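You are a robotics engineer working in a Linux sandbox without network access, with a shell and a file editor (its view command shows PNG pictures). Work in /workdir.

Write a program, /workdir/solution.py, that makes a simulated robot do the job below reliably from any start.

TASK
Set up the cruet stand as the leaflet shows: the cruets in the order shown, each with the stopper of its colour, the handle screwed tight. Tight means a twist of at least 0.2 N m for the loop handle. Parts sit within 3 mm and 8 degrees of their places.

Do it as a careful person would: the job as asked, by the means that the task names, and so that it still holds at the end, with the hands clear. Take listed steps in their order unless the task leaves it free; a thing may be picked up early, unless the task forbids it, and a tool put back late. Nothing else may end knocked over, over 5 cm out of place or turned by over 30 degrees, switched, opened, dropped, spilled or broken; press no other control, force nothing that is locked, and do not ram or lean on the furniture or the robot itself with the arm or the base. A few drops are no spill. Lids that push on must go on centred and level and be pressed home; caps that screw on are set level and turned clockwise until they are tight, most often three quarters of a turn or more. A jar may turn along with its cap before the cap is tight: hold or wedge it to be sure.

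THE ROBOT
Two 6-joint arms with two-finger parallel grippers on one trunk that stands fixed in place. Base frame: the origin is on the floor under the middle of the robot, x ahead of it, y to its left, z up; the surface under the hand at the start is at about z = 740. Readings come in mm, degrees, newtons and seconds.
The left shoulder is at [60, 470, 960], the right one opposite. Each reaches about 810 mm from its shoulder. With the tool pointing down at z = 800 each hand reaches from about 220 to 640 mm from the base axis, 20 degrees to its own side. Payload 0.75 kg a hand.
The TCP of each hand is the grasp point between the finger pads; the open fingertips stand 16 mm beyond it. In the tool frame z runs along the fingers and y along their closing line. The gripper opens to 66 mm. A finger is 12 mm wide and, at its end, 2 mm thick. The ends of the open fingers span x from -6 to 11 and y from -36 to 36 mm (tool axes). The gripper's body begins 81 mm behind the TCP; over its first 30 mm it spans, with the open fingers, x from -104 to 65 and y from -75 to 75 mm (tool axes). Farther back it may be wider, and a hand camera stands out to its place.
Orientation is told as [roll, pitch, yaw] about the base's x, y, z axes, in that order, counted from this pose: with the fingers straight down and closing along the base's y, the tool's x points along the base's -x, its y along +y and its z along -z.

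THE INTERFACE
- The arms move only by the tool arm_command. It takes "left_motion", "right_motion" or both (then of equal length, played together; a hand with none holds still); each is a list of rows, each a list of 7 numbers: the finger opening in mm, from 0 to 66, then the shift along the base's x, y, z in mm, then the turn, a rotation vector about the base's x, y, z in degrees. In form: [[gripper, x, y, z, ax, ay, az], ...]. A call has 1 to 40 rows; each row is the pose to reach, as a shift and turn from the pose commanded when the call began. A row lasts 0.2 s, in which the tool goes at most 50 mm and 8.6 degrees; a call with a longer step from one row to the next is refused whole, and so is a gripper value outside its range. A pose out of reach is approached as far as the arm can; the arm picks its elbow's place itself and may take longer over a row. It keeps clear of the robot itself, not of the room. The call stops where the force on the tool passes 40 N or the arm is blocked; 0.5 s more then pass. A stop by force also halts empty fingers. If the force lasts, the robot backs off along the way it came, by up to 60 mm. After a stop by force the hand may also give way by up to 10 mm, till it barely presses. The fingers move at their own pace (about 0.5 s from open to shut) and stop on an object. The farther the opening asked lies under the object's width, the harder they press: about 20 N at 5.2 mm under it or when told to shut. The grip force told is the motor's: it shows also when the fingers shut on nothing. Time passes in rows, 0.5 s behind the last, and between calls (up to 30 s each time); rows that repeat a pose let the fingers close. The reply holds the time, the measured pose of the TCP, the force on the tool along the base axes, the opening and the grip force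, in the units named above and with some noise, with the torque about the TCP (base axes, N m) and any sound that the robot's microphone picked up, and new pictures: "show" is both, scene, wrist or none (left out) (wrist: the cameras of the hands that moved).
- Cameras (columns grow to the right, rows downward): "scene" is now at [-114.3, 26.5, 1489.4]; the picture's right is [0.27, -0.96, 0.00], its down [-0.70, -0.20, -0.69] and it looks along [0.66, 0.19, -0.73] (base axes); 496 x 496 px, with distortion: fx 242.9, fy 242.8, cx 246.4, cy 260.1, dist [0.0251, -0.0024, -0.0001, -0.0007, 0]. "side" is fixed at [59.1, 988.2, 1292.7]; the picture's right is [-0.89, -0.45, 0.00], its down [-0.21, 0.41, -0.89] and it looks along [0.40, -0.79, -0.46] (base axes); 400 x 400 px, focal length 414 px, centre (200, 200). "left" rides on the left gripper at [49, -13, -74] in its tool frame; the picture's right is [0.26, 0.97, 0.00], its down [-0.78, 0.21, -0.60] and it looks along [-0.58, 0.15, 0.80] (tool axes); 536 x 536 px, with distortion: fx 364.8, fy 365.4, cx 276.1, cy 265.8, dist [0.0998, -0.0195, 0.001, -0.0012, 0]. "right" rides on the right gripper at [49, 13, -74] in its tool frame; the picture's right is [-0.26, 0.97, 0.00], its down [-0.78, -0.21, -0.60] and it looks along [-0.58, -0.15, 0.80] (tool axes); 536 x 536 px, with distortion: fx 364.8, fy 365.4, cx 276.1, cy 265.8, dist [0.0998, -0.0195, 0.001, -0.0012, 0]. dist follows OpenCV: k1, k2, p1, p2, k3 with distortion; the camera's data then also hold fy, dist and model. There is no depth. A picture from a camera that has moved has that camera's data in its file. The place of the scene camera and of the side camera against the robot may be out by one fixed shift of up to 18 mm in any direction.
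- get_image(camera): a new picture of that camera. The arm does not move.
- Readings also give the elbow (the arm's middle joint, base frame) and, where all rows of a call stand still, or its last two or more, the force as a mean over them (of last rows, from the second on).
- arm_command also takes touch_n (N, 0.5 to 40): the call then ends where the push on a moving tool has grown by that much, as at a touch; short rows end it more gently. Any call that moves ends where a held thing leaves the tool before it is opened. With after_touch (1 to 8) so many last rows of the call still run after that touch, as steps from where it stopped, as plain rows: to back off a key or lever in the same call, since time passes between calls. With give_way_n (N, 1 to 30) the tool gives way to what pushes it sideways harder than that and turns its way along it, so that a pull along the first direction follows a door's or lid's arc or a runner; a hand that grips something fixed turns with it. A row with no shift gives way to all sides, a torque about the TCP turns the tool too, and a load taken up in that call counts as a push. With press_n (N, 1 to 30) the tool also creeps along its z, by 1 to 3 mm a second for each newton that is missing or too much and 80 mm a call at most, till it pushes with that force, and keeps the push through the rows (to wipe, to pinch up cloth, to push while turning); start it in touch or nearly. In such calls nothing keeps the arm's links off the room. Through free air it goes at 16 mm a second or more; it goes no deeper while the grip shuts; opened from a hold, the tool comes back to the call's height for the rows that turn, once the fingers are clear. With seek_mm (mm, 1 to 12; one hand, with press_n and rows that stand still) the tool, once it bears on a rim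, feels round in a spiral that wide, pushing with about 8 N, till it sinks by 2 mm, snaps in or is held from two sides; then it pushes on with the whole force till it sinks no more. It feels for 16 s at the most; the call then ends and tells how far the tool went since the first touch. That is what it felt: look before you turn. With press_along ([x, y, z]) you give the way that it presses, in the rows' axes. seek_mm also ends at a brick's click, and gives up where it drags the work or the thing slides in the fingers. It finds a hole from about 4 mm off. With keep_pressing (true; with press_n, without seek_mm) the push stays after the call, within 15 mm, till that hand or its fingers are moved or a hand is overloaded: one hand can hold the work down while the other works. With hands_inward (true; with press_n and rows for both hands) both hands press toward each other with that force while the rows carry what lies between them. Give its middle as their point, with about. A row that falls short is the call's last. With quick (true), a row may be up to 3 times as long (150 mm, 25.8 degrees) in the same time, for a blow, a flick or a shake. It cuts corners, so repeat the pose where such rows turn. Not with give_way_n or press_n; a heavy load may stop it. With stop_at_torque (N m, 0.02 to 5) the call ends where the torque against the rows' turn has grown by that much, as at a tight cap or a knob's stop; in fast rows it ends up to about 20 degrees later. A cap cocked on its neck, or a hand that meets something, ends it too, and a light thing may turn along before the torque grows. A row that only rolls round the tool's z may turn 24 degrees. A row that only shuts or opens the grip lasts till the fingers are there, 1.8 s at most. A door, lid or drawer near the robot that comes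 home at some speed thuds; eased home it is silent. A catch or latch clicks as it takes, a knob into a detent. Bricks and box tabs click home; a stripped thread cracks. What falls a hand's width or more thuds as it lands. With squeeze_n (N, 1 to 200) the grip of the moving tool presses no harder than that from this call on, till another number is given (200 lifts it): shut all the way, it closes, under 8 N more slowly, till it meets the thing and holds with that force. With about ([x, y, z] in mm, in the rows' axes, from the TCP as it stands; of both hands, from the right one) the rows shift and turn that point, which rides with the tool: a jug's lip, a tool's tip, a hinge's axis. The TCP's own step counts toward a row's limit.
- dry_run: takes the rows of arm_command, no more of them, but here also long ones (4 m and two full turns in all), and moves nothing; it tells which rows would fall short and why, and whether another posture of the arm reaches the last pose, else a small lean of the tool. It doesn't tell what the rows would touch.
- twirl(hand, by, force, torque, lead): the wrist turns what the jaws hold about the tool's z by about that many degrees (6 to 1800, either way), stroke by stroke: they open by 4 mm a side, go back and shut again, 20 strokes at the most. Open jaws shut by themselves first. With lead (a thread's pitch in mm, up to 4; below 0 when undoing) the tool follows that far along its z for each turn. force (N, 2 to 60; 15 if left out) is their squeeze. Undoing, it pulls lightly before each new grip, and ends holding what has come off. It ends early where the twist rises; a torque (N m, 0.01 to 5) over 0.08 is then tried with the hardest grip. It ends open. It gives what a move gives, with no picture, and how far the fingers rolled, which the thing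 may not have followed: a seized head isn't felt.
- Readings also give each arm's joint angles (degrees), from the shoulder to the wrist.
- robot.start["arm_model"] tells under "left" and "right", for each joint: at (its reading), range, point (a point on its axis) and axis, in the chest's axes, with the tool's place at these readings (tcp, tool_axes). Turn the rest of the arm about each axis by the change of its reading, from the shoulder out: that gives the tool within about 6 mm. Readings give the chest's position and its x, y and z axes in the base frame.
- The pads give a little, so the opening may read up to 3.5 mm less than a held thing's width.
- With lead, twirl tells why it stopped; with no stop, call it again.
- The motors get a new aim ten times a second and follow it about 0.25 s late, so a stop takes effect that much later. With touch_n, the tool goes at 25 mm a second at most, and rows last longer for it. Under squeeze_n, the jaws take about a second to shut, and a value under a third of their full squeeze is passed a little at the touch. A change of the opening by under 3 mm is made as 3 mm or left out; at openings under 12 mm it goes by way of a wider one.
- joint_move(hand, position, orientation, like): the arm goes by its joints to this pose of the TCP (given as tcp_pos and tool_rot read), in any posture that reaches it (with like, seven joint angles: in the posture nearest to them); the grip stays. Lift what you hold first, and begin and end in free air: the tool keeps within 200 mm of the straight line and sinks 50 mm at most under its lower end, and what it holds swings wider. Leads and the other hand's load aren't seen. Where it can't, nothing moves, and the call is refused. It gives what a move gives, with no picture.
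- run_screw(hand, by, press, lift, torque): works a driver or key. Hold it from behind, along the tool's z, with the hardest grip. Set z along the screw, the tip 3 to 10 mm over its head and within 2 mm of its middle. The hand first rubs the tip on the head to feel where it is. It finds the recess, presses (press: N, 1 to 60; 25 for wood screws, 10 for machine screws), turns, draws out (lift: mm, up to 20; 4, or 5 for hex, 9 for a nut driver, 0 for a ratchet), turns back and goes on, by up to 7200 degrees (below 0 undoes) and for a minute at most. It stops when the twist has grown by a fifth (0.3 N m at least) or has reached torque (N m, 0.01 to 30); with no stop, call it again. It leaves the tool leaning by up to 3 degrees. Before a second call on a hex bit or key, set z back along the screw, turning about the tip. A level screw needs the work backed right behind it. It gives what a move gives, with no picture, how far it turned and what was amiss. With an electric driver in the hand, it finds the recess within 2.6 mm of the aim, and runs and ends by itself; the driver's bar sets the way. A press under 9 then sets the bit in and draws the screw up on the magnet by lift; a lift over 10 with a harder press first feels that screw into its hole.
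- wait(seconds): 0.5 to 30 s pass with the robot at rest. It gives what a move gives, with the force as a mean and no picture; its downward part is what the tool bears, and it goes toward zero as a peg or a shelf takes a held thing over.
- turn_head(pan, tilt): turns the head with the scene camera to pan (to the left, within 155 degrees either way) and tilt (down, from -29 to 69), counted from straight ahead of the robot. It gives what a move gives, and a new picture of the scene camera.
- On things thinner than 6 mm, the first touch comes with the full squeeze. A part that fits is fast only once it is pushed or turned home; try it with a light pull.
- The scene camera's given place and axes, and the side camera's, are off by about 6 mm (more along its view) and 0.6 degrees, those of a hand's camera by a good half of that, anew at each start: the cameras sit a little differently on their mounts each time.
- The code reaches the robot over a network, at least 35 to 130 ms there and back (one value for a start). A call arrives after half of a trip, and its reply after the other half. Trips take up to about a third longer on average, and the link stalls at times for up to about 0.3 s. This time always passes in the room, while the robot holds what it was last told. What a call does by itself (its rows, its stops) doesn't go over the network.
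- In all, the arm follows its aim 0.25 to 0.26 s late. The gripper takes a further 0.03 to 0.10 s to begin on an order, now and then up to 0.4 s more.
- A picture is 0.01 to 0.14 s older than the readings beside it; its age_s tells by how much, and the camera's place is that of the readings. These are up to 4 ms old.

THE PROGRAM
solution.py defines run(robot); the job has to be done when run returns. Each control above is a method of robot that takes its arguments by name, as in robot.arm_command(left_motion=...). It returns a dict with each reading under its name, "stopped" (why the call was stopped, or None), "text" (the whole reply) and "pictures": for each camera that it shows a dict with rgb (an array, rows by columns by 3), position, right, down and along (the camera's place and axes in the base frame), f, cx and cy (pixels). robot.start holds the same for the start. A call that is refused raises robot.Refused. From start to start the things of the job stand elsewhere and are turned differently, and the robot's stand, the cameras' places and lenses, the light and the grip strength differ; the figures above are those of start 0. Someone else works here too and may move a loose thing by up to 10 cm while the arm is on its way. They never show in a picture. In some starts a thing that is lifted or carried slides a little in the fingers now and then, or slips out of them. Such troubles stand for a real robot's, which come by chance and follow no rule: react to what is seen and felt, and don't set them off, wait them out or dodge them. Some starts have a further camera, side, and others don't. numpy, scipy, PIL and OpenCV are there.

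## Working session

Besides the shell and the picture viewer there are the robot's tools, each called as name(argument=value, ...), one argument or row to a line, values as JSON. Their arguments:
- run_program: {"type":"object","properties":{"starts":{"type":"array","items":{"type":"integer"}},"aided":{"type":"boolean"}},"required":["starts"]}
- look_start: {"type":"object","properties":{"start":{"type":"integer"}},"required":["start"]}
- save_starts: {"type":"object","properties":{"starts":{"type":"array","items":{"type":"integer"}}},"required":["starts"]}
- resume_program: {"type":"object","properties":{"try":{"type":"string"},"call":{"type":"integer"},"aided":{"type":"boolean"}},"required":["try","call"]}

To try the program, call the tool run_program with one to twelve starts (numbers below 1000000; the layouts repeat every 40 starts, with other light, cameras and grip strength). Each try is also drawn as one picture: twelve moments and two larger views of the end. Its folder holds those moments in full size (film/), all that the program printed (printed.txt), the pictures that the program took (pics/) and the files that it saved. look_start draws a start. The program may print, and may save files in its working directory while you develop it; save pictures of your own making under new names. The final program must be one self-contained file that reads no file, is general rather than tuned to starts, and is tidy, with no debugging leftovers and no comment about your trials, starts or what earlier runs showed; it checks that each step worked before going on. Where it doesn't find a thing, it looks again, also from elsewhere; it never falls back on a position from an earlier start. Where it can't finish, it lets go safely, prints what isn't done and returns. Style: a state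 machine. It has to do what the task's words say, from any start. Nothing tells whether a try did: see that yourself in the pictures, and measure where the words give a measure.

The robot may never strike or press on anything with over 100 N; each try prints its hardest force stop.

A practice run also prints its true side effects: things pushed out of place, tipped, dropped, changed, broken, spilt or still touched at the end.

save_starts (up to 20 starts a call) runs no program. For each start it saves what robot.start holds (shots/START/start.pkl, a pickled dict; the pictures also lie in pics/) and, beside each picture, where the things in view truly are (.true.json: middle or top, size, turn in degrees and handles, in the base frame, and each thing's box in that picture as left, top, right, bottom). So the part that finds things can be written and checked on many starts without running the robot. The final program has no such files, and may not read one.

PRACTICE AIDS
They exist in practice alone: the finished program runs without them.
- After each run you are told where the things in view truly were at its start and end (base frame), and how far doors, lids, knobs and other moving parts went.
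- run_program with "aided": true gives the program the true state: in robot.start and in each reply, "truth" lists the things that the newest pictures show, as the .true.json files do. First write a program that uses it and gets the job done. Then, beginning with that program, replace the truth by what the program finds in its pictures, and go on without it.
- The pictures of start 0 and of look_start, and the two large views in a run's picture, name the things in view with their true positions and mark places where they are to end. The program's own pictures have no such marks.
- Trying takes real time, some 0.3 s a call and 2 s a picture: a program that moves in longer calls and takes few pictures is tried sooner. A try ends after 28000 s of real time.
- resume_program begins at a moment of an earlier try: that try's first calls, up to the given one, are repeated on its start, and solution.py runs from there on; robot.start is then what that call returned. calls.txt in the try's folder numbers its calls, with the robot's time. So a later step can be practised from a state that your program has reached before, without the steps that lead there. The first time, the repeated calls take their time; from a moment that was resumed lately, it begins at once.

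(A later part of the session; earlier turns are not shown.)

```bash
cd /workdir && cat src/h_scene.py src/i_plan.py
```

```text
# ---------------------------------------------------------------- keeping track of the scene

LEAST_SCORE = {"stand": 0.62, "frame": 0.7, "handle": 0.55, "cruet": 1.0, "stopper": 0.85, "block": 0.7}


class Scene(World):
    """Finds the things in pictures and follows them from picture to picture."""

    def __init__(self, arms, things):
        super().__init__(arms, things)
        self.table_colour, self.order, self.wall = {}, None, 800.0
        self.parts = [thing for thing in things if thing.kind != "block"]
        self.leaflets = self.clutter = self.on_table = None
        self.margin, self.lost = 4.0, False

    def note(self, *words):
        pass

    def tints(self, shot):
        """The picture's colours against those of the table."""
        if shot.tints is None:
            shot.tints = log_colours(shot) - self.table_colour[shot.arm]
        return shot.tints

    def coloured(self, shot, thing, pose):
        """The share of a thing's outline that is filled with its colour."""
        cover = shot.silhouette([(thing.shape, pose)])
        if thing.kind == "cruet":
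            cover &= ~shot.silhouette(self.blockers(shot, thing)[:1])
        return colour_mask(shot, self.tints(shot), thing.colour)[cover].sum() / max(cover.sum(), 1)

    def follow(self, shot, thing):
        """Sights a thing where it is thought to be. True if it is there, False if not, None if it can't be told."""
        if shot.contour(thing.shape, thing.pose, self.blockers(shot, thing))[3] < 0.3:
            return None
        sighting = self.sight(shot, thing)
        there = sighting.match > 0.2 and (not thing.colour or self.coloured(shot, thing, sighting.pose) > 0.3)
        thing.last = (sighting.match, sighting.share, there, pose_change(thing.pose, sighting.pose, thing.shape))
        if there and self.learn(shot, thing, sighting):
            return True
        return False if sighting.share > (0.7 if sighting.match > 0.12 else 0.5) else None

    def follow_held(self, shot):
        """Sees how the held thing sits in the fingers, for it may slide and turn there. False if that can't be made out."""
        thing, tool = shot.arm.held, shot.tool
        expected, blockers = tool @ thing.grip, self.blockers(shot, thing)
        pads, middle = tool([0, 0, 9]), expected(thing.shape.middle)
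        ways = np.array([np.r_[2 * tool.R[:, 0], 0, 0, 0], np.r_[2 * tool.R[:, 2], 0, 0, 0], np.r_[0, 0, 0, 3 * expected.axis],
                         4 * np.r_[np.radians(np.cross(tool.R[:, 1], middle - pads)), tool.R[:, 1]]])
        best, doubt = None, ways.T @ ways + spread(0.5, 1.0)
        for slide, turn in itertools.product((0, 4, 8), (0, -8, 8, -16, 16, -25, 25)):
            guess = expected.turned(rot(turn * tool.R[:, 1]), pads).raised(-slide)
            sighting = shot.fit(thing.shape, guess, doubt, blockers)
            if not best or sighting.match > best.match + 0.04:
                best = sighting
            if slide == turn == 0 and (sighting.match > 0.33 or sighting.share < 0.3):
                break
        self.note("held", thing, best.match, best.share, pose_change(expected, best.pose, thing.shape))
        made_out = best.match > (0.2 if norm(pose_change(expected, best.pose, thing.shape)) < 6 else 0.28)
        if made_out:
            thing.grip = tool.inverse() @ best.pose
        return made_out or best.share < 0.3

    def candidates(self, shot, thing):
        blockers = self.blockers(shot, thing)
        if thing.colour:
            rough = find_coloured(shot, thing.kind, colour_mask(shot, self.tints(shot), thing.colour), blockers, self.wall)
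        else:
            rough = find_by_edges(shot, thing.kind, blockers, self.wall)
        for score, pose in rough:
            sighting = shot.fit(SHAPES[thing.kind], pose, spread([10, 10, 6], [2, 2, 10]), blockers)
            score = (score + sighting.match) * min(1, 0.5 + 0.6 * sighting.share) - 0.06 * bool(thing.colour and is_lying(pose))
            score -= 0.15 * sum(norm(pose(thing.shape.middle) - place) < 25 for place in thing.false_places)
            yield score, pose, sighting, shot

    def best_candidate(self, thing, shots):
        found = [candidate for shot in shots for candidate in self.candidates(shot, thing)]
        return max((each for each in found if each[0] > LEAST_SCORE[thing.kind]), key=lambda each: each[0], default=None)

    def rest(self, thing, pose, shift, turn):
        lean = 2.5 if is_lying(pose) else 0.3
        self.put(thing, pose, spread([shift, shift, lean], [lean, lean, turn]))

    def find(self, thing, shots):
        """Looks for a thing all over these pictures."""
        for shot in shots:
            shot.locate()
        found = self.best_candidate(thing, shots)
        self.note("find", thing, found and (found[0], found[1].p, is_lying(found[1])))
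        if found:
            _, pose, sighting, first = found
            thing.shape, thing.seated = SHAPES[thing.kind], False
            self.rest(thing, pose, 30, 20)
            self.enter(first)
            self.learn(first, thing, sighting)
            for shot in shots:
                if shot is not first:
                    self.enter(shot)
                    self.follow(shot, thing)
        return bool(found)

    def check_stance(self, shot, thing):
        """From close by it is plain whether a cruet or stopper stands or lies."""
        found = self.best_candidate(thing, [shot])
        if found and found[2].share > 0.7 and angle_between(found[1].axis, thing.pose.axis) > 35:
            if found[2].match > self.sight(shot, thing).match + 0.03:
                self.find(thing, [shot])

    def observe(self, shot):
        """Brings all that the picture shows up to date. A loose thing that is plainly gone from its place is lost."""
        self.enter(shot)
        shot.verdicts = {shot.arm.held: self.follow_held(shot)} if shot.arm.held else {}
        near = [thing for thing in self.things if thing.pose and norm(thing.middle - shot.pose.p) < 380]
        near.sort(key=lambda thing: norm(thing.middle - shot.pose.p) - thing.shape.area ** 0.5)
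        shot.verdicts.update({thing: self.follow(shot, thing) for thing in near})
        for thing in near:
            if shot.verdicts[thing] is not False or norm(thing.middle - shot.pose.p) > 300:
                continue
            self.note("missed", thing, thing.last)
            self.loosen(self.assembly() if thing in self.assembly() else [thing], 5, 5)
            shot.verdicts[thing] = self.follow(shot, thing)
            if shot.verdicts[thing] is False and not thing.seated and not self.find(thing, [shot]):
                self.note("lost", thing, thing.last)
                thing.false_places.append(thing.middle)
                thing.pose, self.lost = None, True

    def assembly(self):
        return [thing for thing in sorted(self.things, key=lambda thing: thing.kind != "stand")
                if thing.pose and (thing.seated or thing.kind == "stand")]

    def post_yaw(self, shot, stand):
        """How the stand's square post is turned, within a quarter turn."""
        post, blockers = Shape([POST], 52), self.blockers(shot)
        sightings = [shot.fit(post, Pose(stand.pose.p, rot_axis(2, yaw)), spread(0.4, [0.2, 0.2, 5]), blockers, lengths=(3, 2))
                     for yaw in range(0, 90, 10)]
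        return heading(max(sightings, key=lambda sighting: sighting.match).pose.R[:, 0])

    def give_post(self, stand, yaw):
        index = self.block[stand][5]
        self.covariance[index], self.covariance[:, index] = 0, 0
        self.covariance[index, index] = 3.0 ** 2
        stand.shape, stand.pose = make_stand(POST), stand.pose.turned(rot_axis(2, yaw - heading(stand.pose.R[:, 0])))

    def read_leaflet(self, shots):
        """The cruets' colours clockwise from the far left, and the line where the leaflets stand."""
        orders, places = [], []
        for shot in shots:
            shot.locate()
            open_view = ~shot.silhouette(self.blockers(shot))
            dots = find_plan_view({colour: colour_mask(shot, self.tints(shot), colour) & open_view for colour in TINTS})
            if dots:
                points = shot.on_level(list(dots.values()), TABLE + PLAN_VIEW_HEIGHT)
                first = np.argmax(points[:, 0] + points[:, 1])
                orders.append(tuple(dots)[first:] + tuple(dots)[:first])
                places.append(points.mean(0))
        if orders:
            x, y, _ = np.median(places, axis=0)
            self.order, self.wall = max(orders, key=orders.count), x - PLAN_VIEW_SETBACK
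            depth = np.where(MAP[..., 1] > y - 70, 150, 36)  # this leaflet leans back; its neighbours may lean forward
            self.leaflets = LEAFLET_HEIGHT * np.clip((MAP[..., 0] - self.wall) / depth, 0, 1)

    def map_table(self, shots):
        """Where the table is bare, and how high other things stand on it: all that no picture sees through."""
        levels = np.arange(3, 66, 6)
        voxels = np.stack([table_grid(CELL, height=level) for level in levels])
        through, against = np.zeros(voxels.shape[:3], bool), []
        for shot in shots:
            shot.locate()
            tints = cv2.GaussianBlur(self.tints(shot), (0, 0), 2)
            tinge = ndimage.grey_closing(np.hypot(tints[..., 0], tints[..., 1]) + (tints[..., 2] < -1.2), 9)
            known = cv2.dilate(np.uint8(shot.silhouette(self.blockers(shot))), np.ones((11, 11), np.uint8))
            pixels = shot.project(voxels)
            x, y = np.moveaxis(np.clip(pixels, 0, shot.size - 1).astype(int), -1, 0)
            telling = shot.inside(pixels) & (known[y, x] == 0)
            through |= telling & (tinge[y, x] < 0.05)
            against.append(telling & (tinge[y, x] > 0.16))
        footprints = sum(relief(thing.shape, thing.pose) for thing in self.things if thing.pose) > 0
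        labels, _ = ndimage.label(ndimage.binary_opening((through[0] | footprints) & (MAP[..., 0] < self.wall), iterations=3))
        outline = cv2.convexHull(cv2.findNonZero(np.uint8(labels == np.bincount(labels[labels > 0]).argmax())))
        self.on_table = cv2.fillConvexPoly(np.zeros(labels.shape, np.uint8), outline, 1) > 0
        inland = ndimage.binary_erosion(self.on_table, iterations=2)
        for shot, tinged in zip(shots, against):  # the floor beyond the table's edge is no obstacle
            behind = shot.pose.p + (voxels - shot.pose.p) * (shot.pose.p[2] - TABLE) / (shot.pose.p[2] - voxels[..., 2:])
            tinged &= inland[cells(behind)] | (behind[..., 0] > self.wall - 20)
        solid = np.any(against, axis=0) & ~through & inland
        self.clutter = ndimage.grey_opening(np.cumprod(solid, axis=0).sum(0) * 6.0, 3)


# ---------------------------------------------------------------- planning grasps and ways

LIFT = 105.0
STOP_COST, FAILURE_COST = 6.0, 2.5


def lattice(first, second, first_z, second_z):
    """Points on the faces of a block between two rectangles (x0, x1, y0, y1) at two heights."""
    points = []
    for share in np.linspace(0, 1, int(abs(first_z - second_z) / 9) + 2):
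        x0, x1, y0, y1 = np.array(first) + share * (np.array(second) - first)
        xs, ys = np.linspace(x0, x1, int((x1 - x0) / 9) + 2), np.linspace(y0, y1, int((y1 - y0) / 9) + 2)
        points += [(x, y, first_z + share * (second_z - first_z)) for x in xs for y in ys
                   if share == 0 or x in (x0, x1) or y in (y0, y1)]
    return np.array(points)


@functools.cache
def hand_points(opening):
    """The outside of the hand in the tool's frame."""
    finger = np.r_[lattice((-1, 9, 0, 2), (-24, 24, 5, 27), 16, -45), lattice((-24, 24, 5, 40), (-24, 24, 5, 40), -45, -81)]
    finger = finger + [0, opening / 2, 0]
    rail = lattice((-27, 27, -78, 78), (-27, 27, -78, 78), -78, -111)
    camera = lattice((24, 66, -35, 35), (24, 78, -35, 35), -69, -120)
    housing = lattice((-113, -24, -30, 30), (-113, -24, -30, 30), -99, -135)
    wrist = lattice((-45, 45, -45, 45), (-45, 45, -45, 45), -170, -245)[::5]
    return np.r_[finger, finger * [1, -1, 1], rail, camera, housing, wrist]


class Grasp:
    """A way to hold a part: the pads close on its axis at a height, the fingers pitched away from that axis.

    Fingers that come askew turn a lying part into line as they close."""

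    def __init__(self, height, depth, width, opening, pitch, seats=True, across=False, skew=0):
        self.height, self.width, self.opening, self.pitch, self.skew = height, width, opening, pitch, skew
        self.seating_cost = abs(pitch - 10) / 25 if seats else np.inf
        R = rot_axis(0, skew) @ tool_axes(90 * across, pitch)
        self.pose = Pose(UP * height - R @ [0 if across else 3.4, 0, depth], R)


GRASPS = {
    "stand": [Grasp(30 + pitch / 20, 8, 20.6, 44, pitch) for pitch in (0, 20, 35)],
    "frame": [Grasp(13 + pitch / 10, 7, 23.2, 38, pitch) for pitch in (0, 15, 25)],
    "cruet": [Grasp(78.5, 12.5, 19.7, 42, pitch) for pitch in (8, 20, 30, 40, 48, -20, -48)]
    + [Grasp(40, 8, 37, 60, pitch, seats=False) for pitch in (90, -90, 120, -120)]
    + [Grasp(78.5, 11, 19.7, 34, pitch, seats=False) for pitch in (90, -90)],
    "stopper": [Grasp(26, 10, 19.2, 40, pitch) for pitch in (15, 28, 38, 46, -20, -36, 60, -60, 76, -76)]
    + [Grasp(26, 11, 19.2, 32, pitch, seats=False) for pitch in (90, -90, 110, -110, 125)]
    + [Grasp(9, 13, 10.6, 26, pitch, seats=False) for pitch in (90, -90, 115)],
    "handle": [Grasp(LOOP_CENTRE, 8, 5.2, 30, 0, across=True)]
    + [Grasp(42, 10, 11.5, 36, pitch, seats=False) for pitch in (96, -96, 72, -72, 120, -120, -138)]
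    + [Grasp(42, 10, 11.5, 62, pitch, seats=False) for pitch in (52, -51, 60)]
    + [Grasp(42, 10, 11.5, 44, pitch, seats=False, skew=skew) for pitch in (55, -55, 130, -130) for skew in (28, -28)]}
ANY_SPIN = range(0, 360, 15)


def is_lying(pose):
    return pose.axis[2] < 0.7


def spun(pose, spin):
    """A resting pose, set level and turned about the thing's own axis."""
    lean = angle_between(pose.axis, UP) if is_lying(pose) else 0.0
    yaw = heading(pose.axis if lean else pose.R[:, 0])
    return Pose(pose.p, rot_axis(2, yaw) @ rot_axis(1, lean) @ rot_axis(2, spin))


def spins(kind, pose):
    """The turns about its own axis that make no difference to how a resting thing can be grasped."""
    if is_lying(pose) or kind == "handle":
        return (0, 180)
    return (0, 90, 180, 270) if kind == "frame" else ANY_SPIN


def seat_spins(kind):
    return (0, 90, 180, 270) if kind == "frame" else ANY_SPIN


def posture_cost(q):
    """How awkward a posture is: near a limit, or with the wrist straight or wound up."""
    if q is None or (q < JOINT_LOW + [12, 5, 22, 12, 125, 12]).any() or (q > JOINT_HIGH - [12, 5, 7, 12, 8, 12]).any():
        return np.inf
    return max(45 - q[4], 0) / 25 + (q[3] / 110) ** 2 + (q[5] / 170) ** 4


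def stretch_cost(q):
    """The straighter the elbow, the less exactly the hand comes to rest."""
    return (0.13 / np.sin(np.radians(q[2] - 11.3) / 2) ** 2) ** 2


class Terrain:
    """How high everything stands that a hand has to keep clear of."""

    def __init__(self, scene, apart=(), more=()):
        bodies = [(thing.shape, thing.pose) for thing in scene.things if thing.pose and thing not in apart]
        self.heights = np.max([scene.clutter, scene.leaflets]
                              + [relief(*body) for body in bodies + list(more)], axis=0).astype(np.float32)
        self.tight, self.roomy = self.grown(scene.margin), self.grown(16)
        self.free = ndimage.distance_transform_edt(np.pad(scene.on_table & (self.heights == 0), 1))[1:-1, 1:-1] * CELL

    def grown(self, margin):
        kernel = cv2.getStructuringElement(cv2.MORPH_ELLIPSE, (int(2 * margin / CELL) + 1,) * 2)
        heights = cv2.dilate(self.heights, kernel)
        return TABLE + heights + margin * (heights > 0)

    def strikes(self, points):
        heights = self.heights[cells(points)]
        return (points[:, 2] < TABLE + heights - 3)[heights > 0].sum() > 2

    def crowding(self, points, touch=np.inf):
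        """Nothing with room to spare, and more the nearer the points come to something."""
        where = cells(points)
        if (points[:, 2] < self.tight[where]).any():
            return touch
        return np.count_nonzero(points[:, 2] < self.roomy[where]) ** 0.5 / 4

    def tool_cost(self, arm, tool, opening):
        """The cost of coming straight down to a tool pose."""
        low = arm.chain.inverse(tool)
        cost = posture_cost(low)
        if cost < np.inf:
            cost += stretch_cost(low) + self.crowding(tool(hand_points(opening)))
        if cost < np.inf:
            high = arm.chain.inverse(tool.raised(LIFT))
            cost += posture_cost(high) / 2 if high is not None and abs(high - low).max() < 60 else np.inf
        return cost

    def best_spin(self, arm, grip, opening, pose, options):
        """The least cost, and its spin, of having a thing at a pose with the tool at grip in the thing's frame."""
        return min((self.tool_cost(arm, spun(pose, spin) @ grip, opening), spin) for spin in options)

    def spots(self, radius, count=12):
        """Roomy places on the table, the nearest to its middle first."""
        worth = np.minimum(self.free - radius, 35) - np.linalg.norm(MAP[..., :2] - [420, 100], axis=2) / 12
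        worth[self.free < radius + 10] = -np.inf
        spots = []
        while len(spots) < count and worth.max() > -np.inf:
            spots.append(MAP[np.unravel_index(worth.argmax(), worth.shape)])
            worth[np.linalg.norm(MAP - spots[-1], axis=2) < 70] = -np.inf
        return spots


class Move:
    """One pick and place. Without a destination, the thing goes to its seat."""

    def __init__(self, thing, arm, grasp, spin, destination, cost):
        self.thing, self.arm, self.grasp, self.spin, self.destination, self.cost = thing, arm, grasp, spin, destination, cost
        self.tries = 0

    def tool(self):
        return spun(self.thing.pose, self.spin) @ self.grasp.pose


def waysides(kind, terrain):
    """Poses in which a thing may be put down on its way."""
    stances = {"frame": [(yaw, False) for yaw in (0, 30, 60)],
               "handle": [(yaw, False) for yaw in (0, 45, 90, 135)]}.get(kind, [(0, False)])
    stances += [(yaw, True) for yaw in range(0, 360, 40) if kind in LYING]
    radius = {"frame": 70, "handle": 45, "cruet": 35, "stopper": 20}[kind]
    return [resting(kind, spot, yaw, lying) for spot in terrain.spots(radius) for yaw, lying in stances]


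def plan_move(thing, seat, terrain, arms, aside=None):
    """The first move on the cheapest way to the seat, which may lead over a few stops on the table.

    With aside, a terrain, the thing is only to be put out of the way, at a stop that is free there."""
    holds = [(arm, grasp) for arm in arms for grasp in GRASPS[thing.kind]]

    def costs(ground, pose, options):
        best = [ground.best_spin(arm, grasp.pose, grasp.opening, pose, options)
                if not grasp.skew or is_lying(pose) else (np.inf, 0) for arm, grasp in holds]
        return np.array([cost for cost, _ in best]), [spin for _, spin in best]

    first, first_spins = costs(terrain, thing.pose, spins(thing.kind, thing.pose))
    first += [FAILURE_COST * (thing.failed_holds[arm, grasp] + bool(grasp.skew)) for arm, grasp in holds]
    onward = 2 * costs(aside or terrain, seat, seat_spins(thing.kind))[0] + [grasp.seating_cost for _, grasp in holds]
    destinations = [None] * len(holds)
    if first.min() < np.inf and (aside or (first + onward).min() > STOP_COST + 2):
        stops = waysides(thing.kind, aside or terrain)
        table = np.reshape([costs(aside or terrain, stop, spins(thing.kind, stop))[0] for stop in stops], (-1, len(holds)))
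        for leg in range(3 if stops else 0):
            by_stop = table + (table + onward).min(1, keepdims=True) + STOP_COST
            for k in np.flatnonzero((by_stop.min(0) < onward) | bool(aside and leg == 2)):
                onward[k], destinations[k] = by_stop[:, k].min(), stops[by_stop[:, k].argmin()]
    k = np.argmin(first + onward)
    if (first + onward)[k] < np.inf and not (aside and destinations[k] is None):
        return Move(thing, *holds[k], first_spins[k], destinations[k], first[k] + onward[k])
    return None


def plan_turn(handle, terrain, arms):
    """The best hold on the loop of a handle that is on the stud."""
    grasp = GRASPS["handle"][0]
    holds = [(*terrain.best_spin(arm, grasp.pose, grasp.opening, handle.pose, (0, 180)), arm) for arm in arms]
    cost, spin, arm = min(holds, key=lambda hold: hold[0])
    return Move(handle, arm, grasp, spin, None, cost) if cost < np.inf else None


STAND_RADIUS = 74.0


def screwing_cost(arm, place, terrain):
    """The cost of a half turn of the handle on a stand at this place."""
    grasp, ahead = GRASPS["handle"][0], heading(place - arm.chain.shoulder)
    tools = [Pose(place * [1, 1, 0] + UP * (TABLE + HANDLE_SEAT), rot_axis(2, ahead - turn)) @ grasp.pose
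             for turn in (0, 45, 90, 135, 180)]
    return max(terrain.tool_cost(arm, tool, grasp.opening) for tool in tools)


def slide_ways(stand, scene, arm):
    """Straight ways for the stand to places where it can be worked on, the best first, with what lies in each."""
    fixed, start, ways = Terrain(scene, scene.parts), stand.pose.p, []
    others = [(thing, MAP[relief(thing.shape, thing.pose) > 0, :2]) for thing in scene.parts if thing.pose and thing is not stand]
    for length, bearing in itertools.product(range(30, 241, 15), range(0, 360, 10)):
        way = start + np.linspace(0, length, 12)[:, None] * direction(bearing)
        room = fixed.free[cells(way)]
        if room.min() < min(room[0] - CELL, STAND_RADIUS + 10) or room[-1] < STAND_RADIUS + 10:
            continue
        cost = 2 * screwing_cost(arm, way[-1], fixed) + length / 80
        if cost < np.inf:
            gaps = {thing: cdist(way[2:, :2], footprint).min() - STAND_RADIUS for thing, footprint in others}
            blocking = [thing for thing, gap in gaps.items() if gap < 10]
            near = min([gap for gap in gaps.values() if gap >= 10] + [room[2:].min() - STAND_RADIUS, 30])
            ways.append((cost + 6 * len(blocking) + (30 - near) / 10, way, blocking))
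    return sorted(ways, key=lambda each: each[0])


def plan_slide(stand, way, terrain, arms):
    """The stand is too heavy to lift: the best hold for sliding it along a way."""
    def cost(arm, grasp, spin):
        tools = [Pose(point, spun(stand.pose, spin).R) @ grasp.pose for point in way[[0, 4, 8, -1]]]
        worst = max(terrain.tool_cost(arm, tool, grasp.opening) for tool in tools)
        return worst + grasp.pitch / 25 + FAILURE_COST * stand.failed_holds[arm, grasp]

    moves = [Move(stand, *hold, Pose(way[-1], stand.pose.R), cost(*hold))
             for hold in itertools.product(arms, GRASPS["stand"], ANY_SPIN)]
    return min((move for move in moves if move.cost < np.inf), key=lambda move: move.cost, default=None)
```

```bash
cd /workdir && sed -n 1,300p src/j_job.py
```

```text
# ---------------------------------------------------------------- the job, a state machine

STEPS = ("frame", "cruet", "stopper", "handle")
ENTRY = {"frame": STUD_TOP - FRAME_SEAT, "cruet": FRAME_SEAT + RING_HEIGHT - DISC_TOP, "stopper": PEG_LENGTH,
         "handle": STUD_TOP - HANDLE_SEAT}  # how far over its seat a part first meets the stand
THREAD = 3.6  # how far over its seat the handle rests on the thread
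LOOKOUTS = [(330, 70, -15, -15), (420, 130, -15, 5), (390, 200, -5, -25), (430, 320, 15, -10), (380, 400, -15, -25)]
TIGHT, STROKE_END = 0.35, 100.0
MOST_TRIES, MOST_SETBACKS, MOST_SURVEYS, MOST_MOVES = 4, 25, 9, 90


class Job:
    """Each state is a method that returns the next state."""

    def __init__(self, robot):
        self.arms = [Arm(robot, "left"), Arm(robot, "right")]
        self.stand, self.frame, self.handle, self.block = (Thing(kind) for kind in ("stand", "frame", "handle", "block"))
        self.cruets, self.stoppers = ({colour: Thing(kind, colour) for colour in TINTS} for kind in ("cruet", "stopper"))
        self.scene = Scene(self.arms, [*self.cruets.values(), self.stand, self.frame, self.block, *self.stoppers.values(), self.handle])
        self.arm, self.move, self.shots = self.arms[0], None, []
        self.first_ring, self.unchecked = 45.0, [self.handle, *self.stoppers.values()]
        self.tight, self.turned, self.frictions = False, 0.0, [0.1]
        self.setbacks = self.surveys = self.moves = 0

    def run(self):
        state = self.survey
        while state:
            try:
                state = self.step(state)
            except Setback as setback:
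                print("Setback:", setback)
                self.blame()
                self.setbacks += 1
                state = self.recover if self.setbacks < MOST_SETBACKS + 6 else self.finish

    def step(self, state):
        return state()

    # ------------------------------------------------------------ helpers

    def seat(self, thing, base=None):
        """Where a part belongs, going by the parts under it, or on a stand at base."""
        stand = base or self.stand.pose
        floor = stand.p[2]
        if thing.kind in ("frame", "handle"):
            height = FRAME_SEAT if thing is self.frame else HANDLE_SEAT
            return Pose([*stand([0, 0, POST_TOP + 8])[:2], floor + height], spun(stand, 0).R)
        frame = self.frame.pose if self.frame.seated else stand
        first = np.argmax([frame.R @ ring @ direction(self.first_ring) for ring in RINGS])
        place = frame(RINGS[(first + self.scene.order.index(thing.colour)) % 4])
        if thing.kind == "cruet":
            return Pose([*place[:2], floor + DISC_TOP])
        cruet = self.cruets[thing.colour]
        mouth = cruet.pose([0, 0, CRUET_HEIGHT]) if cruet.seated else [*place[:2], floor + DISC_TOP + CRUET_HEIGHT]
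        return Pose(mouth - PEG_LENGTH * UP)

    def sits(self, thing, pose, above, beside=4):
        miss = pose.p - self.seat(thing).p
        return norm(miss[:2]) < beside and miss[2] < above + THREAD * (thing is self.handle) and angle_between(pose.axis, UP) < 8

    def blame(self):
        """The present hold has not worked, so others are liked better from now on."""
        if self.move:
            self.move.thing.failed_holds[self.move.arm, self.move.grasp] += 1

    def look(self):
        shot = self.arm.take_picture()
        self.scene.observe(shot)
        return shot

    def use(self, arm):
        """Parks the other arm, out to its own side."""
        for other in self.arms:
            park = Pose([370, -440 * other.chain.sign, 1020], tool_axes(0))
            if other is not arm and norm(other.pose.p - park.p) > 70:
                other.opening = 66.0
                self.travel(other, park)
        self.arm = arm or self.arm

    def travel(self, arm, tool):
        """Swings to a tool pose, rising and drawing back on the way as far as needed."""
        start, goal = arm.angles, arm.chain.inverse(tool)
        if goal is None:
            raise Setback("a pose is out of reach")
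        if self.scene.clutter is None:
            return arm.run(arm.arc(goal))
        terrain, points = Terrain(self.scene), hand_points(66)
        if arm.held:
            points = np.r_[points, arm.held.grip(np.concatenate(arm.held.shape.pieces))[::3]]
        best, least = None, np.inf
        for rise, back in itertools.product((0, 25, 50, 80, 120), (0, 30, 70)):
            path = arm.arc(goal, np.array([-back, 0, rise]))
            if path and (rise + back) / 60 < least:
                cost = (rise + back) / 60 + max(terrain.crowding(arm.chain.forward(q)(points), 1e3) for q in path[1:-1])
                best, least = (path, cost) if cost < least else (best, least)
        if least > 1e3:
            raise Setback("there is no free way for the %s arm" % arm.side)
        arm.run(best)

    def rise(self, height):
        """Straight up to this height of the hand, or as near as the arm reaches."""
        for z in np.arange(height, self.arm.pose.p[2] + 5, -10):
            tool = Pose([*self.arm.pose.p[:2], z], self.arm.pose.R)
            if self.arm.chain.inverse(tool.raised(8)) is not None:
                return self.arm.go(tool, 15)

    def press_down(self, tool, arrived, touches=(10, 12)):
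        """Down toward a tool pose until it has arrived or bears on something; friction may feign a touch."""
        for touch in touches:
            before = self.arm.pose.p[2]
            stopped = self.arm.follow(self.arm.line(tool, 2.5), touch_n=touch)
            self.check_hold()
            if not stopped or arrived() or before - self.arm.pose.p[2] < 1:
                break

    def check_hold(self):
        if self.arm.held and self.arm.width < self.move.grasp.width / 3:
            raise Setback("the %s slipped out of the fingers" % self.arm.held.name)

    def let_go(self, pose, opening):
        arm, thing = self.arm, self.arm.held
        arm.set_opening(opening)
        arm.held = None
        self.scene.rest(thing, pose, 2, 5)
        self.scene.loosen([thing], 0, 0, 1.5 * thing.seated)

    def release(self, pose):
        """Lets the held thing go at this pose, and looks at it from above."""
        self.arm.relax()
        self.let_go(pose, self.move.grasp.opening)
        height = self.arm.pose.p[2]
        self.rise(height + 45)
        self.arm.set_opening(66.0)
        self.look()
        self.rise(height + LIFT)

    def waiting(self):
        return [thing for kind in STEPS for thing in self.scene.parts if thing.kind == kind and not thing.seated]

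    def viewpoints(self, over, count):
        """Tool poses over the stand, the easiest first, each turned well away from those before it."""
        terrain = Terrain(self.scene, [self.stand])
        costs = {spin: terrain.tool_cost(self.arm, spun(self.stand.pose, spin) @ over, 66) for spin in ANY_SPIN}
        while count and self.stand.pose and min(costs.values()) < np.inf:
            count, spin = count - 1, min(costs, key=costs.get)
            costs = {other: cost + 3 * (abs(wrap(other - spin)) < 50) for other, cost in costs.items()}
            yield spun(self.stand.pose, spin) @ over

    # ------------------------------------------------------------ states

    def survey(self):
        """Looks over the table with both hands, from other places each time, for all that is missing."""
        scene, shots = self.scene, []
        if self.surveys == MOST_SURVEYS:
            return self.finish
        shift, turn = [(0, 0, 0), (-20, 40, -20), (20, -10, -30)][self.surveys % 3], (0, 25, -20)[self.surveys % 3]
        self.surveys += 1
        for arm in self.arms:
            self.use(arm)
            arm.opening, mirror = 66.0, -arm.chain.sign
            for x, y, yaw, tilt in LOOKOUTS:
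                self.travel(arm, Pose(np.add([x, y, 1000], shift) * [1, mirror, 1], tool_axes((yaw + turn) * mirror, tilt)))
                shots.append(arm.take_picture())
            if arm not in scene.table_colour:
                scene.table_colour[arm] = np.median([table_colour(shot, scene.blockers(shot)) for shot in shots[-5:]], axis=0)
        for shot in shots:
            scene.observe(shot)
        for thing in scene.things:
            if thing is self.block and not scene.order:
                scene.read_leaflet(shots)
            if not thing.pose:
                scene.find(thing, shots)
        self.shots += shots
        if not scene.order or not all(thing.pose for thing in scene.parts):
            return self.survey
        scene.map_table(self.shots)
        self.shots, scene.lost = [], False
        return self.choose

    def choose(self):
        """Picks the next thing to do: the first of the leaflet's steps that isn't done."""
        scene, self.move = self.scene, None
        self.moves += 1
        if self.moves > MOST_MOVES or self.setbacks > MOST_SETBACKS:
            return self.finish
        if scene.lost or not all(thing.pose for thing in scene.parts):
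            return self.survey
        if self.tight and not self.waiting():
            return self.inspect
        worker = min(self.arms, key=lambda arm: norm(arm.chain.shoulder - self.frame.middle))
        for scene.margin in (4.0, 0.0):
            if not self.frame.seated and screwing_cost(worker, self.stand.pose.p, Terrain(scene, scene.parts)) > 2.5:
                self.move = self.make_way(worker)
            elif not self.frame.seated and self.stand.shape is SHAPES["stand"]:
                self.use(worker)
                return self.study_post
            else:
                self.move = (self.frame.seated and self.clear_ahead()) or self.next_move()
            if self.move:
                return self.approach
        print("No way to go on was found; looking again.")
        return self.survey

    def next_move(self):
        """A move for one of the parts that are due, the nearest to the stand first."""
        waiting = self.waiting()
        if not waiting:
            return plan_turn(self.handle, Terrain(self.scene, [self.handle]), self.arms)
        due = sorted((thing for thing in waiting if thing.kind == waiting[0].kind), key=lambda thing: norm(thing.middle - self.stand.middle))
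        moves = (plan_move(thing, self.seat(thing), Terrain(self.scene, [thing]), self.arms) for thing in due)
        return next(filter(None, moves), None) or self.free_up(due[0])

    def put_aside(self, thing, bodies, base=None):
        """The move of a thing to a stop that is clear of these (shape, pose) pairs."""
        now, later = Terrain(self.scene, [thing]), Terrain(self.scene, [thing], bodies)
        return plan_move(thing, self.seat(thing, base), now, self.arms, later)

    def free_up(self, thing):
        """The move of a loose neighbour that keeps the hands from a thing."""
        for other in sorted(self.waiting(), key=lambda other: norm(other.middle - thing.middle))[1:4]:
            if plan_move(thing, self.seat(thing), Terrain(self.scene, [thing, other]), self.arms):
                move = self.put_aside(other, [(self.stand.shape, Pose([*thing.middle[:2], TABLE]))])
                if move:
                    return move
        return None

    def make_way(self, worker):
        """The slide of the stand into good reach, or first the move of a thing that lies in its way."""
        for _, way, blocking in slide_ways(self.stand, self.scene, worker)[:10]:
            move = plan_slide(self.stand, way, Terrain(self.scene, [self.stand] + blocking), self.arms)
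            if move and blocking:
                move = self.put_aside(blocking[0], [(self.stand.shape, Pose(point)) for point in way], move.destination)
            if move:
                return move
        return None

    def clear_ahead(self):
        """The move of a thing that would be hard to get at once the cruets and stoppers are on the stand."""
        scene, waiting = self.scene, self.waiting()
        for thing in [thing for thing in self.unchecked if thing in waiting and thing.kind != waiting[0].kind]:
            others = [other for other in waiting if other.colour and other is not thing]
            placed = [(other.shape, self.seat(other)) for other in others]
            later = plan_move(thing, self.seat(thing), Terrain(scene, [thing] + others, placed), self.arms)
            now = None if later and later.cost < 14 else self.put_aside(thing, placed)
            if later or now:
                self.unchecked.remove(thing)
            move = now if not later or (now and now.cost < later.cost - 2) else None
            if move or (not later and (move := self.free_up(thing))):
                return move
        return None

    def study_post(self):
        """Looks at the square post from several sides until two views agree on how it is turned."""
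        stand, arm, yaws, place = self.stand, self.arm, [], self.stand.middle
        arm.opening = 66.0
        for tool in self.viewpoints(GRASPS["stand"][0].pose.raised(50), 4):
            self.travel(arm, tool.raised(60))
            self.look()
            if not stand.pose or norm(stand.middle - place) > 20:
                return self.choose
            arm.go(tool)
            shot = self.look()
            self.rise(tool.p[2] + 60)
            if not stand.pose:
                return self.choose
            yaw = self.scene.post_yaw(shot, stand)
            agreeing = [other for other, _ in yaws if abs(wrap(other - yaw, 90)) < 7]
            yaws.append((yaw, shot))
            self.scene.note("post", yaw)
            if agreeing:
                self.scene.give_post(stand, yaw + wrap(agreeing[0] - yaw, 90) / 2)
                for _, shot in yaws:
                    self.scene.enter(shot)
                    self.scene.follow(shot, stand)
                return self.choose
        raise Setback("the post could not be made out")

    def approach(self):
        """Brings the open fingers round the thing, looking on the way down whether it is still there."""
        move, thing, arm = self.move, self.move.thing, self.move.arm
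        self.use(arm)
        planned, arm.opening = move.tool(), 66.0

        def still_there():
            shot = self.look()
            if thing.pose and thing.colour and arm.pose.p[2] > planned.p[2] + 60:
                self.scene.check_stance(shot, thing)
            return thing.pose and norm(move.tool().p - planned.p) < 20 and norm(rotvec(move.tool().R @ planned.R.T)) < 20

        self.travel(arm, planned.raised(LIFT))
        if not still_there():
            return self.choose
        arm.go(move.tool().raised(40))
        if not still_there() or Terrain(self.scene, [thing]).strikes(move.tool()(hand_points(move.grasp.opening))):
            return self.withdraw
        planned, arm.opening = move.tool(), move.grasp.opening
        arm.go(planned.raised(28), 6)
        arm.settle(planned.raised(26), within=1.2, height_within=6)
```

```bash
cd /workdir && sed -n 300,560p src/j_job.py; cat dev.py
```

```text
        arm.settle(planned.raised(26), within=1.2, height_within=6)
        stopped = arm.follow(arm.line(planned, 4), touch_n=16)
        if stopped and arm.pose.p[2] > planned.p[2] + 5:
            raise Setback("the fingers met something over the %s" % thing.name)
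        arm.settle(planned, within=2, height_within=3)
        if not still_there() or norm(move.tool().p - planned.p) > 7:
            return self.withdraw
        arm.settle(move.tool(), within=1.2, height_within=1.8)
        return self.grip if norm(move.tool().p - arm.pose.p) < 3.5 else self.withdraw

    def withdraw(self):
        self.blame()
        self.rise(TABLE + 190)
        return self.choose

    def grip(self):
        arm, thing, grasp = self.arm, self.move.thing, self.move.grasp
        held = spun(thing.pose, self.move.spin)
        self.scene.note("grip", thing, arm.pose.inverse()(self.move.tool().p), rotvec(arm.pose.R @ self.move.tool().R.T))
        arm.set_opening(0)
        if abs(arm.width - grasp.width) > 3:
            width = arm.width
            arm.set_opening(grasp.opening)
            raise Setback("the fingers closed to %.1f mm on the %s" % (width, thing.name))
        grip = arm.pose.inverse() @ held
        pads = grip([0, 0, grasp.height])
        thing.grip = grip.turned(swing(grip.axis, grip.axis * [1, 0, 1]), pads).shifted([0, -pads[1], 0])
        arm.held, thing.pose = thing, None
        if thing is self.stand or thing.seated:
            return self.slide if thing is self.stand else self.screw
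        height = arm.pose.p[2]
        self.rise(height + 40)
        self.check_hold()
        self.look()
        self.rise(height + LIFT)
        return self.carry

    def slide(self):
        """Slides the stand over the table. It trails behind the command, so the hand goes on until it is there."""
        arm, stand, goal = self.arm, self.stand, self.move.destination.p
        aim = arm.pose.raised(3)
        for _ in range(4):
            miss = (goal - (arm.pose @ stand.grip).p) * [1, 1, 0]
            if norm(miss) < 6:
                break
            start, aim = aim, aim.shifted(miss)
            count = int(norm(miss) / 5) + 2
            arm.run([arm.solve(start.toward(aim, k / count)) for k in range(1, count + 1)])
        arm.relax()
        self.look()
        pose = arm.pose @ stand.grip
        stand.shape = SHAPES["stand"]
        self.release(Pose([*pose.p[:2], TABLE]))
        return self.choose

    def carry(self):
        """Takes the held thing over its seat or its stop, or to another stop if the hand can't get there."""
        arm, thing, move = self.arm, self.arm.held, self.move
        self.check_hold()
        terrain, hold = Terrain(self.scene), (arm, thing.grip.inverse(), move.grasp.opening)
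        cost = np.inf
        if move.destination:
            if terrain.free[cells(move.destination(thing.shape.middle))] > 20:
                cost, move.spin = terrain.best_spin(*hold, move.destination, spins(thing.kind, move.destination))
        elif self.stand.pose and move.tries < MOST_TRIES and self.setbacks <= MOST_SETBACKS:
            cost, move.spin = terrain.best_spin(*hold, self.seat(thing), self.seat_spins(thing))
        if cost == np.inf:
            stops = [(*terrain.best_spin(*hold, stop, spins(thing.kind, stop)), stop) for stop in waysides(thing.kind, terrain)]
            cost, move.spin, move.destination = min(stops, key=lambda each: each[0] + 3 * is_lying(each[2]), default=(np.inf, 0, None))
            if cost == np.inf:
                raise Setback("there is no place for the %s" % thing.name)
        self.travel(arm, self.tool_over(LIFT))
        return self.set_down if move.destination else self.insert

    def seat_spins(self, thing):
        """The handle goes on with the wrist wound back for a stroke."""
        if thing is not self.handle:
            return seat_spins(thing.kind)
        ahead = heading(self.stand.pose.p - self.arm.chain.shoulder) - heading(self.stand.pose.R[:, 0])
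        return [ahead - turn for turn in (0, 20)]

    def tool_over(self, height):
        """The tool pose that has the held thing so high over where it is going."""
        thing = self.arm.held
        return spun(self.move.destination or self.seat(thing), self.move.spin).raised(height) @ thing.grip.inverse()

    def height_left(self):
        thing = self.arm.held
        return (self.arm.pose @ thing.grip).p[2] - (self.move.destination or self.seat(thing)).p[2]

    def set_down(self):
        arm, thing = self.arm, self.arm.held
        self.move.tries += 1
        arm.go(self.tool_over(35))
        self.look()
        arm.go(self.tool_over(10), 8)
        arm.settle(self.tool_over(8), within=3, height_within=4)
        self.press_down(self.tool_over(-4), lambda: self.height_left() < 1.5)
        if self.height_left() > 5 and self.move.tries < MOST_TRIES + 2:
            self.move.tries, self.move.destination = max(self.move.tries, MOST_TRIES), None
            raise Setback("the %s met something over the table" % thing.name)
        pose = arm.pose @ thing.grip
        lying = is_lying(pose)
        self.release(resting(thing.kind, pose(thing.shape.middle), heading(pose.axis if lying else pose.R[:, 0]), lying))
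        return self.choose

    def insert(self):
        """Lines the held part up with its seat by sight and lowers it until it is home."""
        arm, thing = self.arm, self.arm.held
        entry, depth = ENTRY[thing.kind], THREAD * (thing is self.handle)
        self.move.tries += 1
        for height in (entry + 35, entry + 10):
            before = self.seat(thing).p
            arm.go(self.tool_over(height), 15)
            self.check_hold()
            shot = self.look()
            if not self.stand.pose or norm(self.seat(thing).p - before) > 20:
                raise Setback("the stand is not where it was")
        if not shot.verdicts[thing]:
            self.move.tries = MOST_TRIES
            raise Setback("the %s can't be made out in the fingers" % thing.name)
        arm.settle(self.tool_over(entry + 8), thing.grip.p, within=1.2, height_within=4)
        arm.settle(self.tool_over(entry + 3), thing.grip.p, height_within=2)
        self.scene.note("entry", thing, (arm.pose @ thing.grip).p - self.seat(thing).p)
        self.press_down(self.tool_over(depth - 6), lambda: self.height_left() < depth + 2.5, (8,) if depth else (10, 12))
        self.scene.note("down", thing, (arm.pose @ thing.grip).p - self.seat(thing).p)
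        self.scene.loosen(self.scene.assembly(), 1, 1)
        self.look()
        pose = arm.pose @ thing.grip
        self.scene.note("in", thing, pose.p - self.seat(thing).p, angle_between(pose.axis, UP))
        if not self.sits(thing, pose, 3, 9):
            raise Setback("the %s did not go home" % thing.name)
        thing.seated = True
        if thing is self.handle:
            self.turned = 0.0
            return self.screw
        self.release(spun(Pose(self.seat(thing).p, pose.R), 0))
        thing.seated = bool(thing.pose) and self.sits(thing, thing.pose, 2.5)
        if thing is self.frame and thing.seated:
            self.first_ring = heading(self.seat(self.cruets[self.scene.order[0]]).p - thing.pose.p)
        return self.choose

    def turn_handle(self, angle, step, **options):
        before = self.arm.wound
        stopped = self.arm.follow(self.arm.roll(angle, step), **options)
        self.turned += self.arm.wound - before
        self.check_hold()
        return stopped

    def twist(self):
        """The torque against the clockwise turn, less what the wrist's friction makes of it."""
        return -self.arm.moment @ self.arm.pose.axis - np.median(self.frictions)

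    def screw(self):
        """One clockwise stroke of the wrist with the handle, to its end or until the twist grows."""
        arm = self.arm
        pressing = {"press_n": 6} if self.turned > 360 * (THREAD + 1.5) else {}
        stopped = self.turn_handle(max(STROKE_END - arm.wound, 5), 5, stop_at_torque=TIGHT - 0.1, **pressing)
        self.scene.note("stroke", self.turned, bool(stopped), self.twist(), arm.width, arm.pose.p)
        if stopped or self.twist() > TIGHT / 2:
            return self.tighten
        self.frictions.append(-arm.moment @ arm.pose.axis)
        return self.regrip if self.turned < 360 * 3 * THREAD else self.finish

    def regrip(self):
        """Lets the handle go, winds the wrist back by a half turn and takes the loop again."""
        arm, handle, move = self.arm, self.handle, self.move
        pose = Pose(self.seat(handle).raised(max(THREAD - self.turned / 360, 0)).p, (arm.pose @ handle.grip).R)
        self.let_go(spun(pose, 0), 62)
        arm.run(arm.roll(-180, 8))
        self.scene.loosen(self.scene.assembly(), 1.5, 2)
        self.look()
        move.spin = min((0, 180), key=lambda spin: norm(rotvec((spun(handle.pose, spin) @ move.grasp.pose).R @ arm.pose.R.T)))
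        arm.settle(move.tool(), within=1.0, height_within=2.5)
        return self.grip

    def tighten(self):
        """Turns on by small steps until the wrist feels a twist well over what the task asks."""
        arm, handle = self.arm, self.handle
        while self.twist() < TIGHT:
            if arm.wound > STROKE_END + 35:
                return self.regrip
            before = self.turned
            if self.turn_handle(4, 2) or self.turned < before + 0.5:
                raise Setback("the wrist does not turn")
            self.scene.note("tighten", self.turned, self.twist(), arm.width)
        arm.relax()
        self.scene.loosen(self.scene.assembly(), 2, 4)
        self.look()
        pose = arm.pose @ handle.grip
        self.scene.note("tight", pose.p - self.seat(handle).p, angle_between(pose.axis, UP))
        if self.turned < 360 * (THREAD - 2) and not self.sits(handle, pose, 2 - THREAD):
            self.turn_handle(-min(self.turned + 30, arm.wound + 150), 5)
            raise Setback("the handle jams on the thread")
        self.tight = True
        self.release(spun(Pose(self.seat(handle).p, pose.R), 0))
        return self.choose

    def inspect(self):
        """Looks the finished stand over from two sides."""
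        verdicts = []
        for tool in self.viewpoints(Pose([0, 0, 205], tool_axes(0)), 2):
            self.travel(self.arm, tool)
            verdicts.append(self.look().verdicts)
        for thing in (*self.cruets.values(), *self.stoppers.values()):
            seen = [verdict.get(thing) for verdict in verdicts]
            self.scene.note("inspect", thing, tuple(seen), thing.pose.p - self.seat(thing).p, angle_between(thing.pose.axis, UP))
            thing.seated = self.sits(thing, thing.pose, 3)
            if seen == [False, False]:
                thing.pose, thing.seated = None, False
        return self.choose if self.waiting() else self.finish

    def recover(self):
        """After a setback: up and away, and on with the held thing or with a fresh look."""
        arm, thing = self.arm, self.arm.held
        arm.relax()
        arm.set_opening(arm.opening)
        if thing and (thing is self.stand or thing.seated):
            self.let_go(spun(arm.pose @ thing.grip, 0), self.move.grasp.opening)
        elif thing and arm.width < self.move.grasp.width / 3:
            arm.held = None
        self.rise(max(TABLE + 190, min(arm.pose.p[2] + 70, 990)))
        self.scene.loosen(self.scene.assembly(), 2, 2)
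        if not arm.held:
            arm.set_opening(66.0)
        if self.scene.clutter is None:
            return self.survey
        self.look()
        return self.carry if arm.held else self.choose

    def finish(self):
        """Lets go of whatever is still held where it finds a rest, takes the hands away and tells how things stand."""
        undone = ["the %s is not in its place" % thing.name for thing in self.waiting()]
        undone += ["the handle is not tight"] * (not self.tight)
        print("Not done: " + "; ".join(undone) if undone else "The cruet stand is set up.")
        with contextlib.suppress(Setback):
            if self.arm.held:
                self.arm.follow(self.arm.line(Pose([*self.arm.pose.p[:2], TABLE + 20], self.arm.pose.R), 4), touch_n=10)
                self.arm.set_opening(62)
                self.arm.held = None
            self.rise(TABLE + 210)
            self.use(None)


def run(robot):
    Job(robot).run()


import pickle, time, traceback
np.set_printoptions(suppress=True,precision=1,linewidth=200)
TN={'stand':'cruet stand','frame':'ring frame','handle':'loop handle','block':'drilled stopper block'}
def fmt(x):
    if isinstance(x,Thing): return x.name
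    if isinstance(x,(float,np.floating)): return '%.2f'%x
    if isinstance(x,tuple): return '('+' '.join(map(fmt,x))+')'
    return str(x)[:70]
class Tap:
    def __init__(s,robot): s.robot=robot; s.start=robot.start; s.Refused=robot.Refused; s.n=0; s.pics=0; s.clock=0; s.calls=[]; s.truth={t['name']:t for t in robot.start.get('truth',[])}
    def __getattr__(s,n):
        def f(**k):
            r=getattr(s.robot,n)(**k); s.n+=1; s.pics+=len(r.get('pictures') or {}); s.clock=r['clock']
            s.truth.update({t['name']:t for t in r.get('truth',[])})
            s.calls.append((n,k,{a:b for a,b in r.items() if a not in('pictures',)}))
            return r
        return f
def run(robot):
    tap=Tap(robot); out=open('trace.txt','w'); views=[]; t0=time.time()
    def say(*a): print('%d/%d'%(tap.n,tap.pics),*map(fmt,a),file=out,flush=True)
    def tr(t):
        x=tap.truth.get(TN.get(t.kind,t.name)); return x and 'T%s y%s t%s z%s'%([int(v) for v in x['centre'][:2]],int(x['yaw']),x['tilt'],int(x['foot_top_z'][0]))
    class J(Job):
        def step(s,state):
            m=s.move; s.name=state.__name__
            if s.name=='approach': say('== MOVE',m.thing,m.arm.side,m.grasp.pitch,m.spin,'cost',m.cost,'from',m.thing.middle,'lying' if is_lying(m.thing.pose) else '','to',m.destination and m.destination.p,m.destination and is_lying(m.destination),tr(m.thing))
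            elif s.name!='choose': say('--',s.name,tr(m.thing) if m else '')
            try: return state()
            except Setback as e: say('!! SETBACK',e); raise
            finally:
                if s.name in('insert','set_down','slide','tighten'): say('   after',tr(m.thing),m.thing.pose and m.thing.middle,m.thing.seated,'stand',tr(s.stand),s.stand.pose and (s.stand.pose.p,heading(s.stand.pose.R[:,0])))
    job=J(tap); job.scene.note=lambda *a:say('  ',*a); say('mounts',*[(a.mount.p,a.mount_match) for a in job.arms])
    take=Arm.take_picture
    def take_picture(arm):
        shot=take(arm); shot.index=tap.n; shot.cam={k:v for k,v in arm.reply['pictures'][arm.side].items() if k!='rgb'}; return shot
    Arm.take_picture=take_picture
    obs=job.scene.observe
    def observe(shot):
        obs(shot); P=lambda p:(p.p,p.R); h=shot.arm.held
        views.append(dict(n=shot.index,tag=job.name,side=shot.arm.side,pic=shot.cam,q=shot.reading,mount=P(shot.arm.mount),table=job.scene.table_colour[shot.arm],cam=P(shot.pose),tool=P(shot.tool),w=shot.width,held=h and h.name,truth=dict(tap.truth),
            poses={t.name:P(t.pose or shot.tool@t.grip) for t in job.scene.things if t.pose or t is h}))
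    job.scene.observe=observe
    try: job.run()
    except Exception: traceback.print_exc(); say(traceback.format_exc()[-300:])
    finally:
        sc=job.scene; pickle.dump(dict(views=views,calls=tap.calls,maps=(sc.clutter,sc.on_table,sc.leaflets,sc.wall)),open('log.pkl','wb'))
        print('calls',tap.n,'pics',tap.pics,'clock',round(tap.clock),'real',round(time.time()-t0),'moves',job.moves,'surveys',job.surveys)
```

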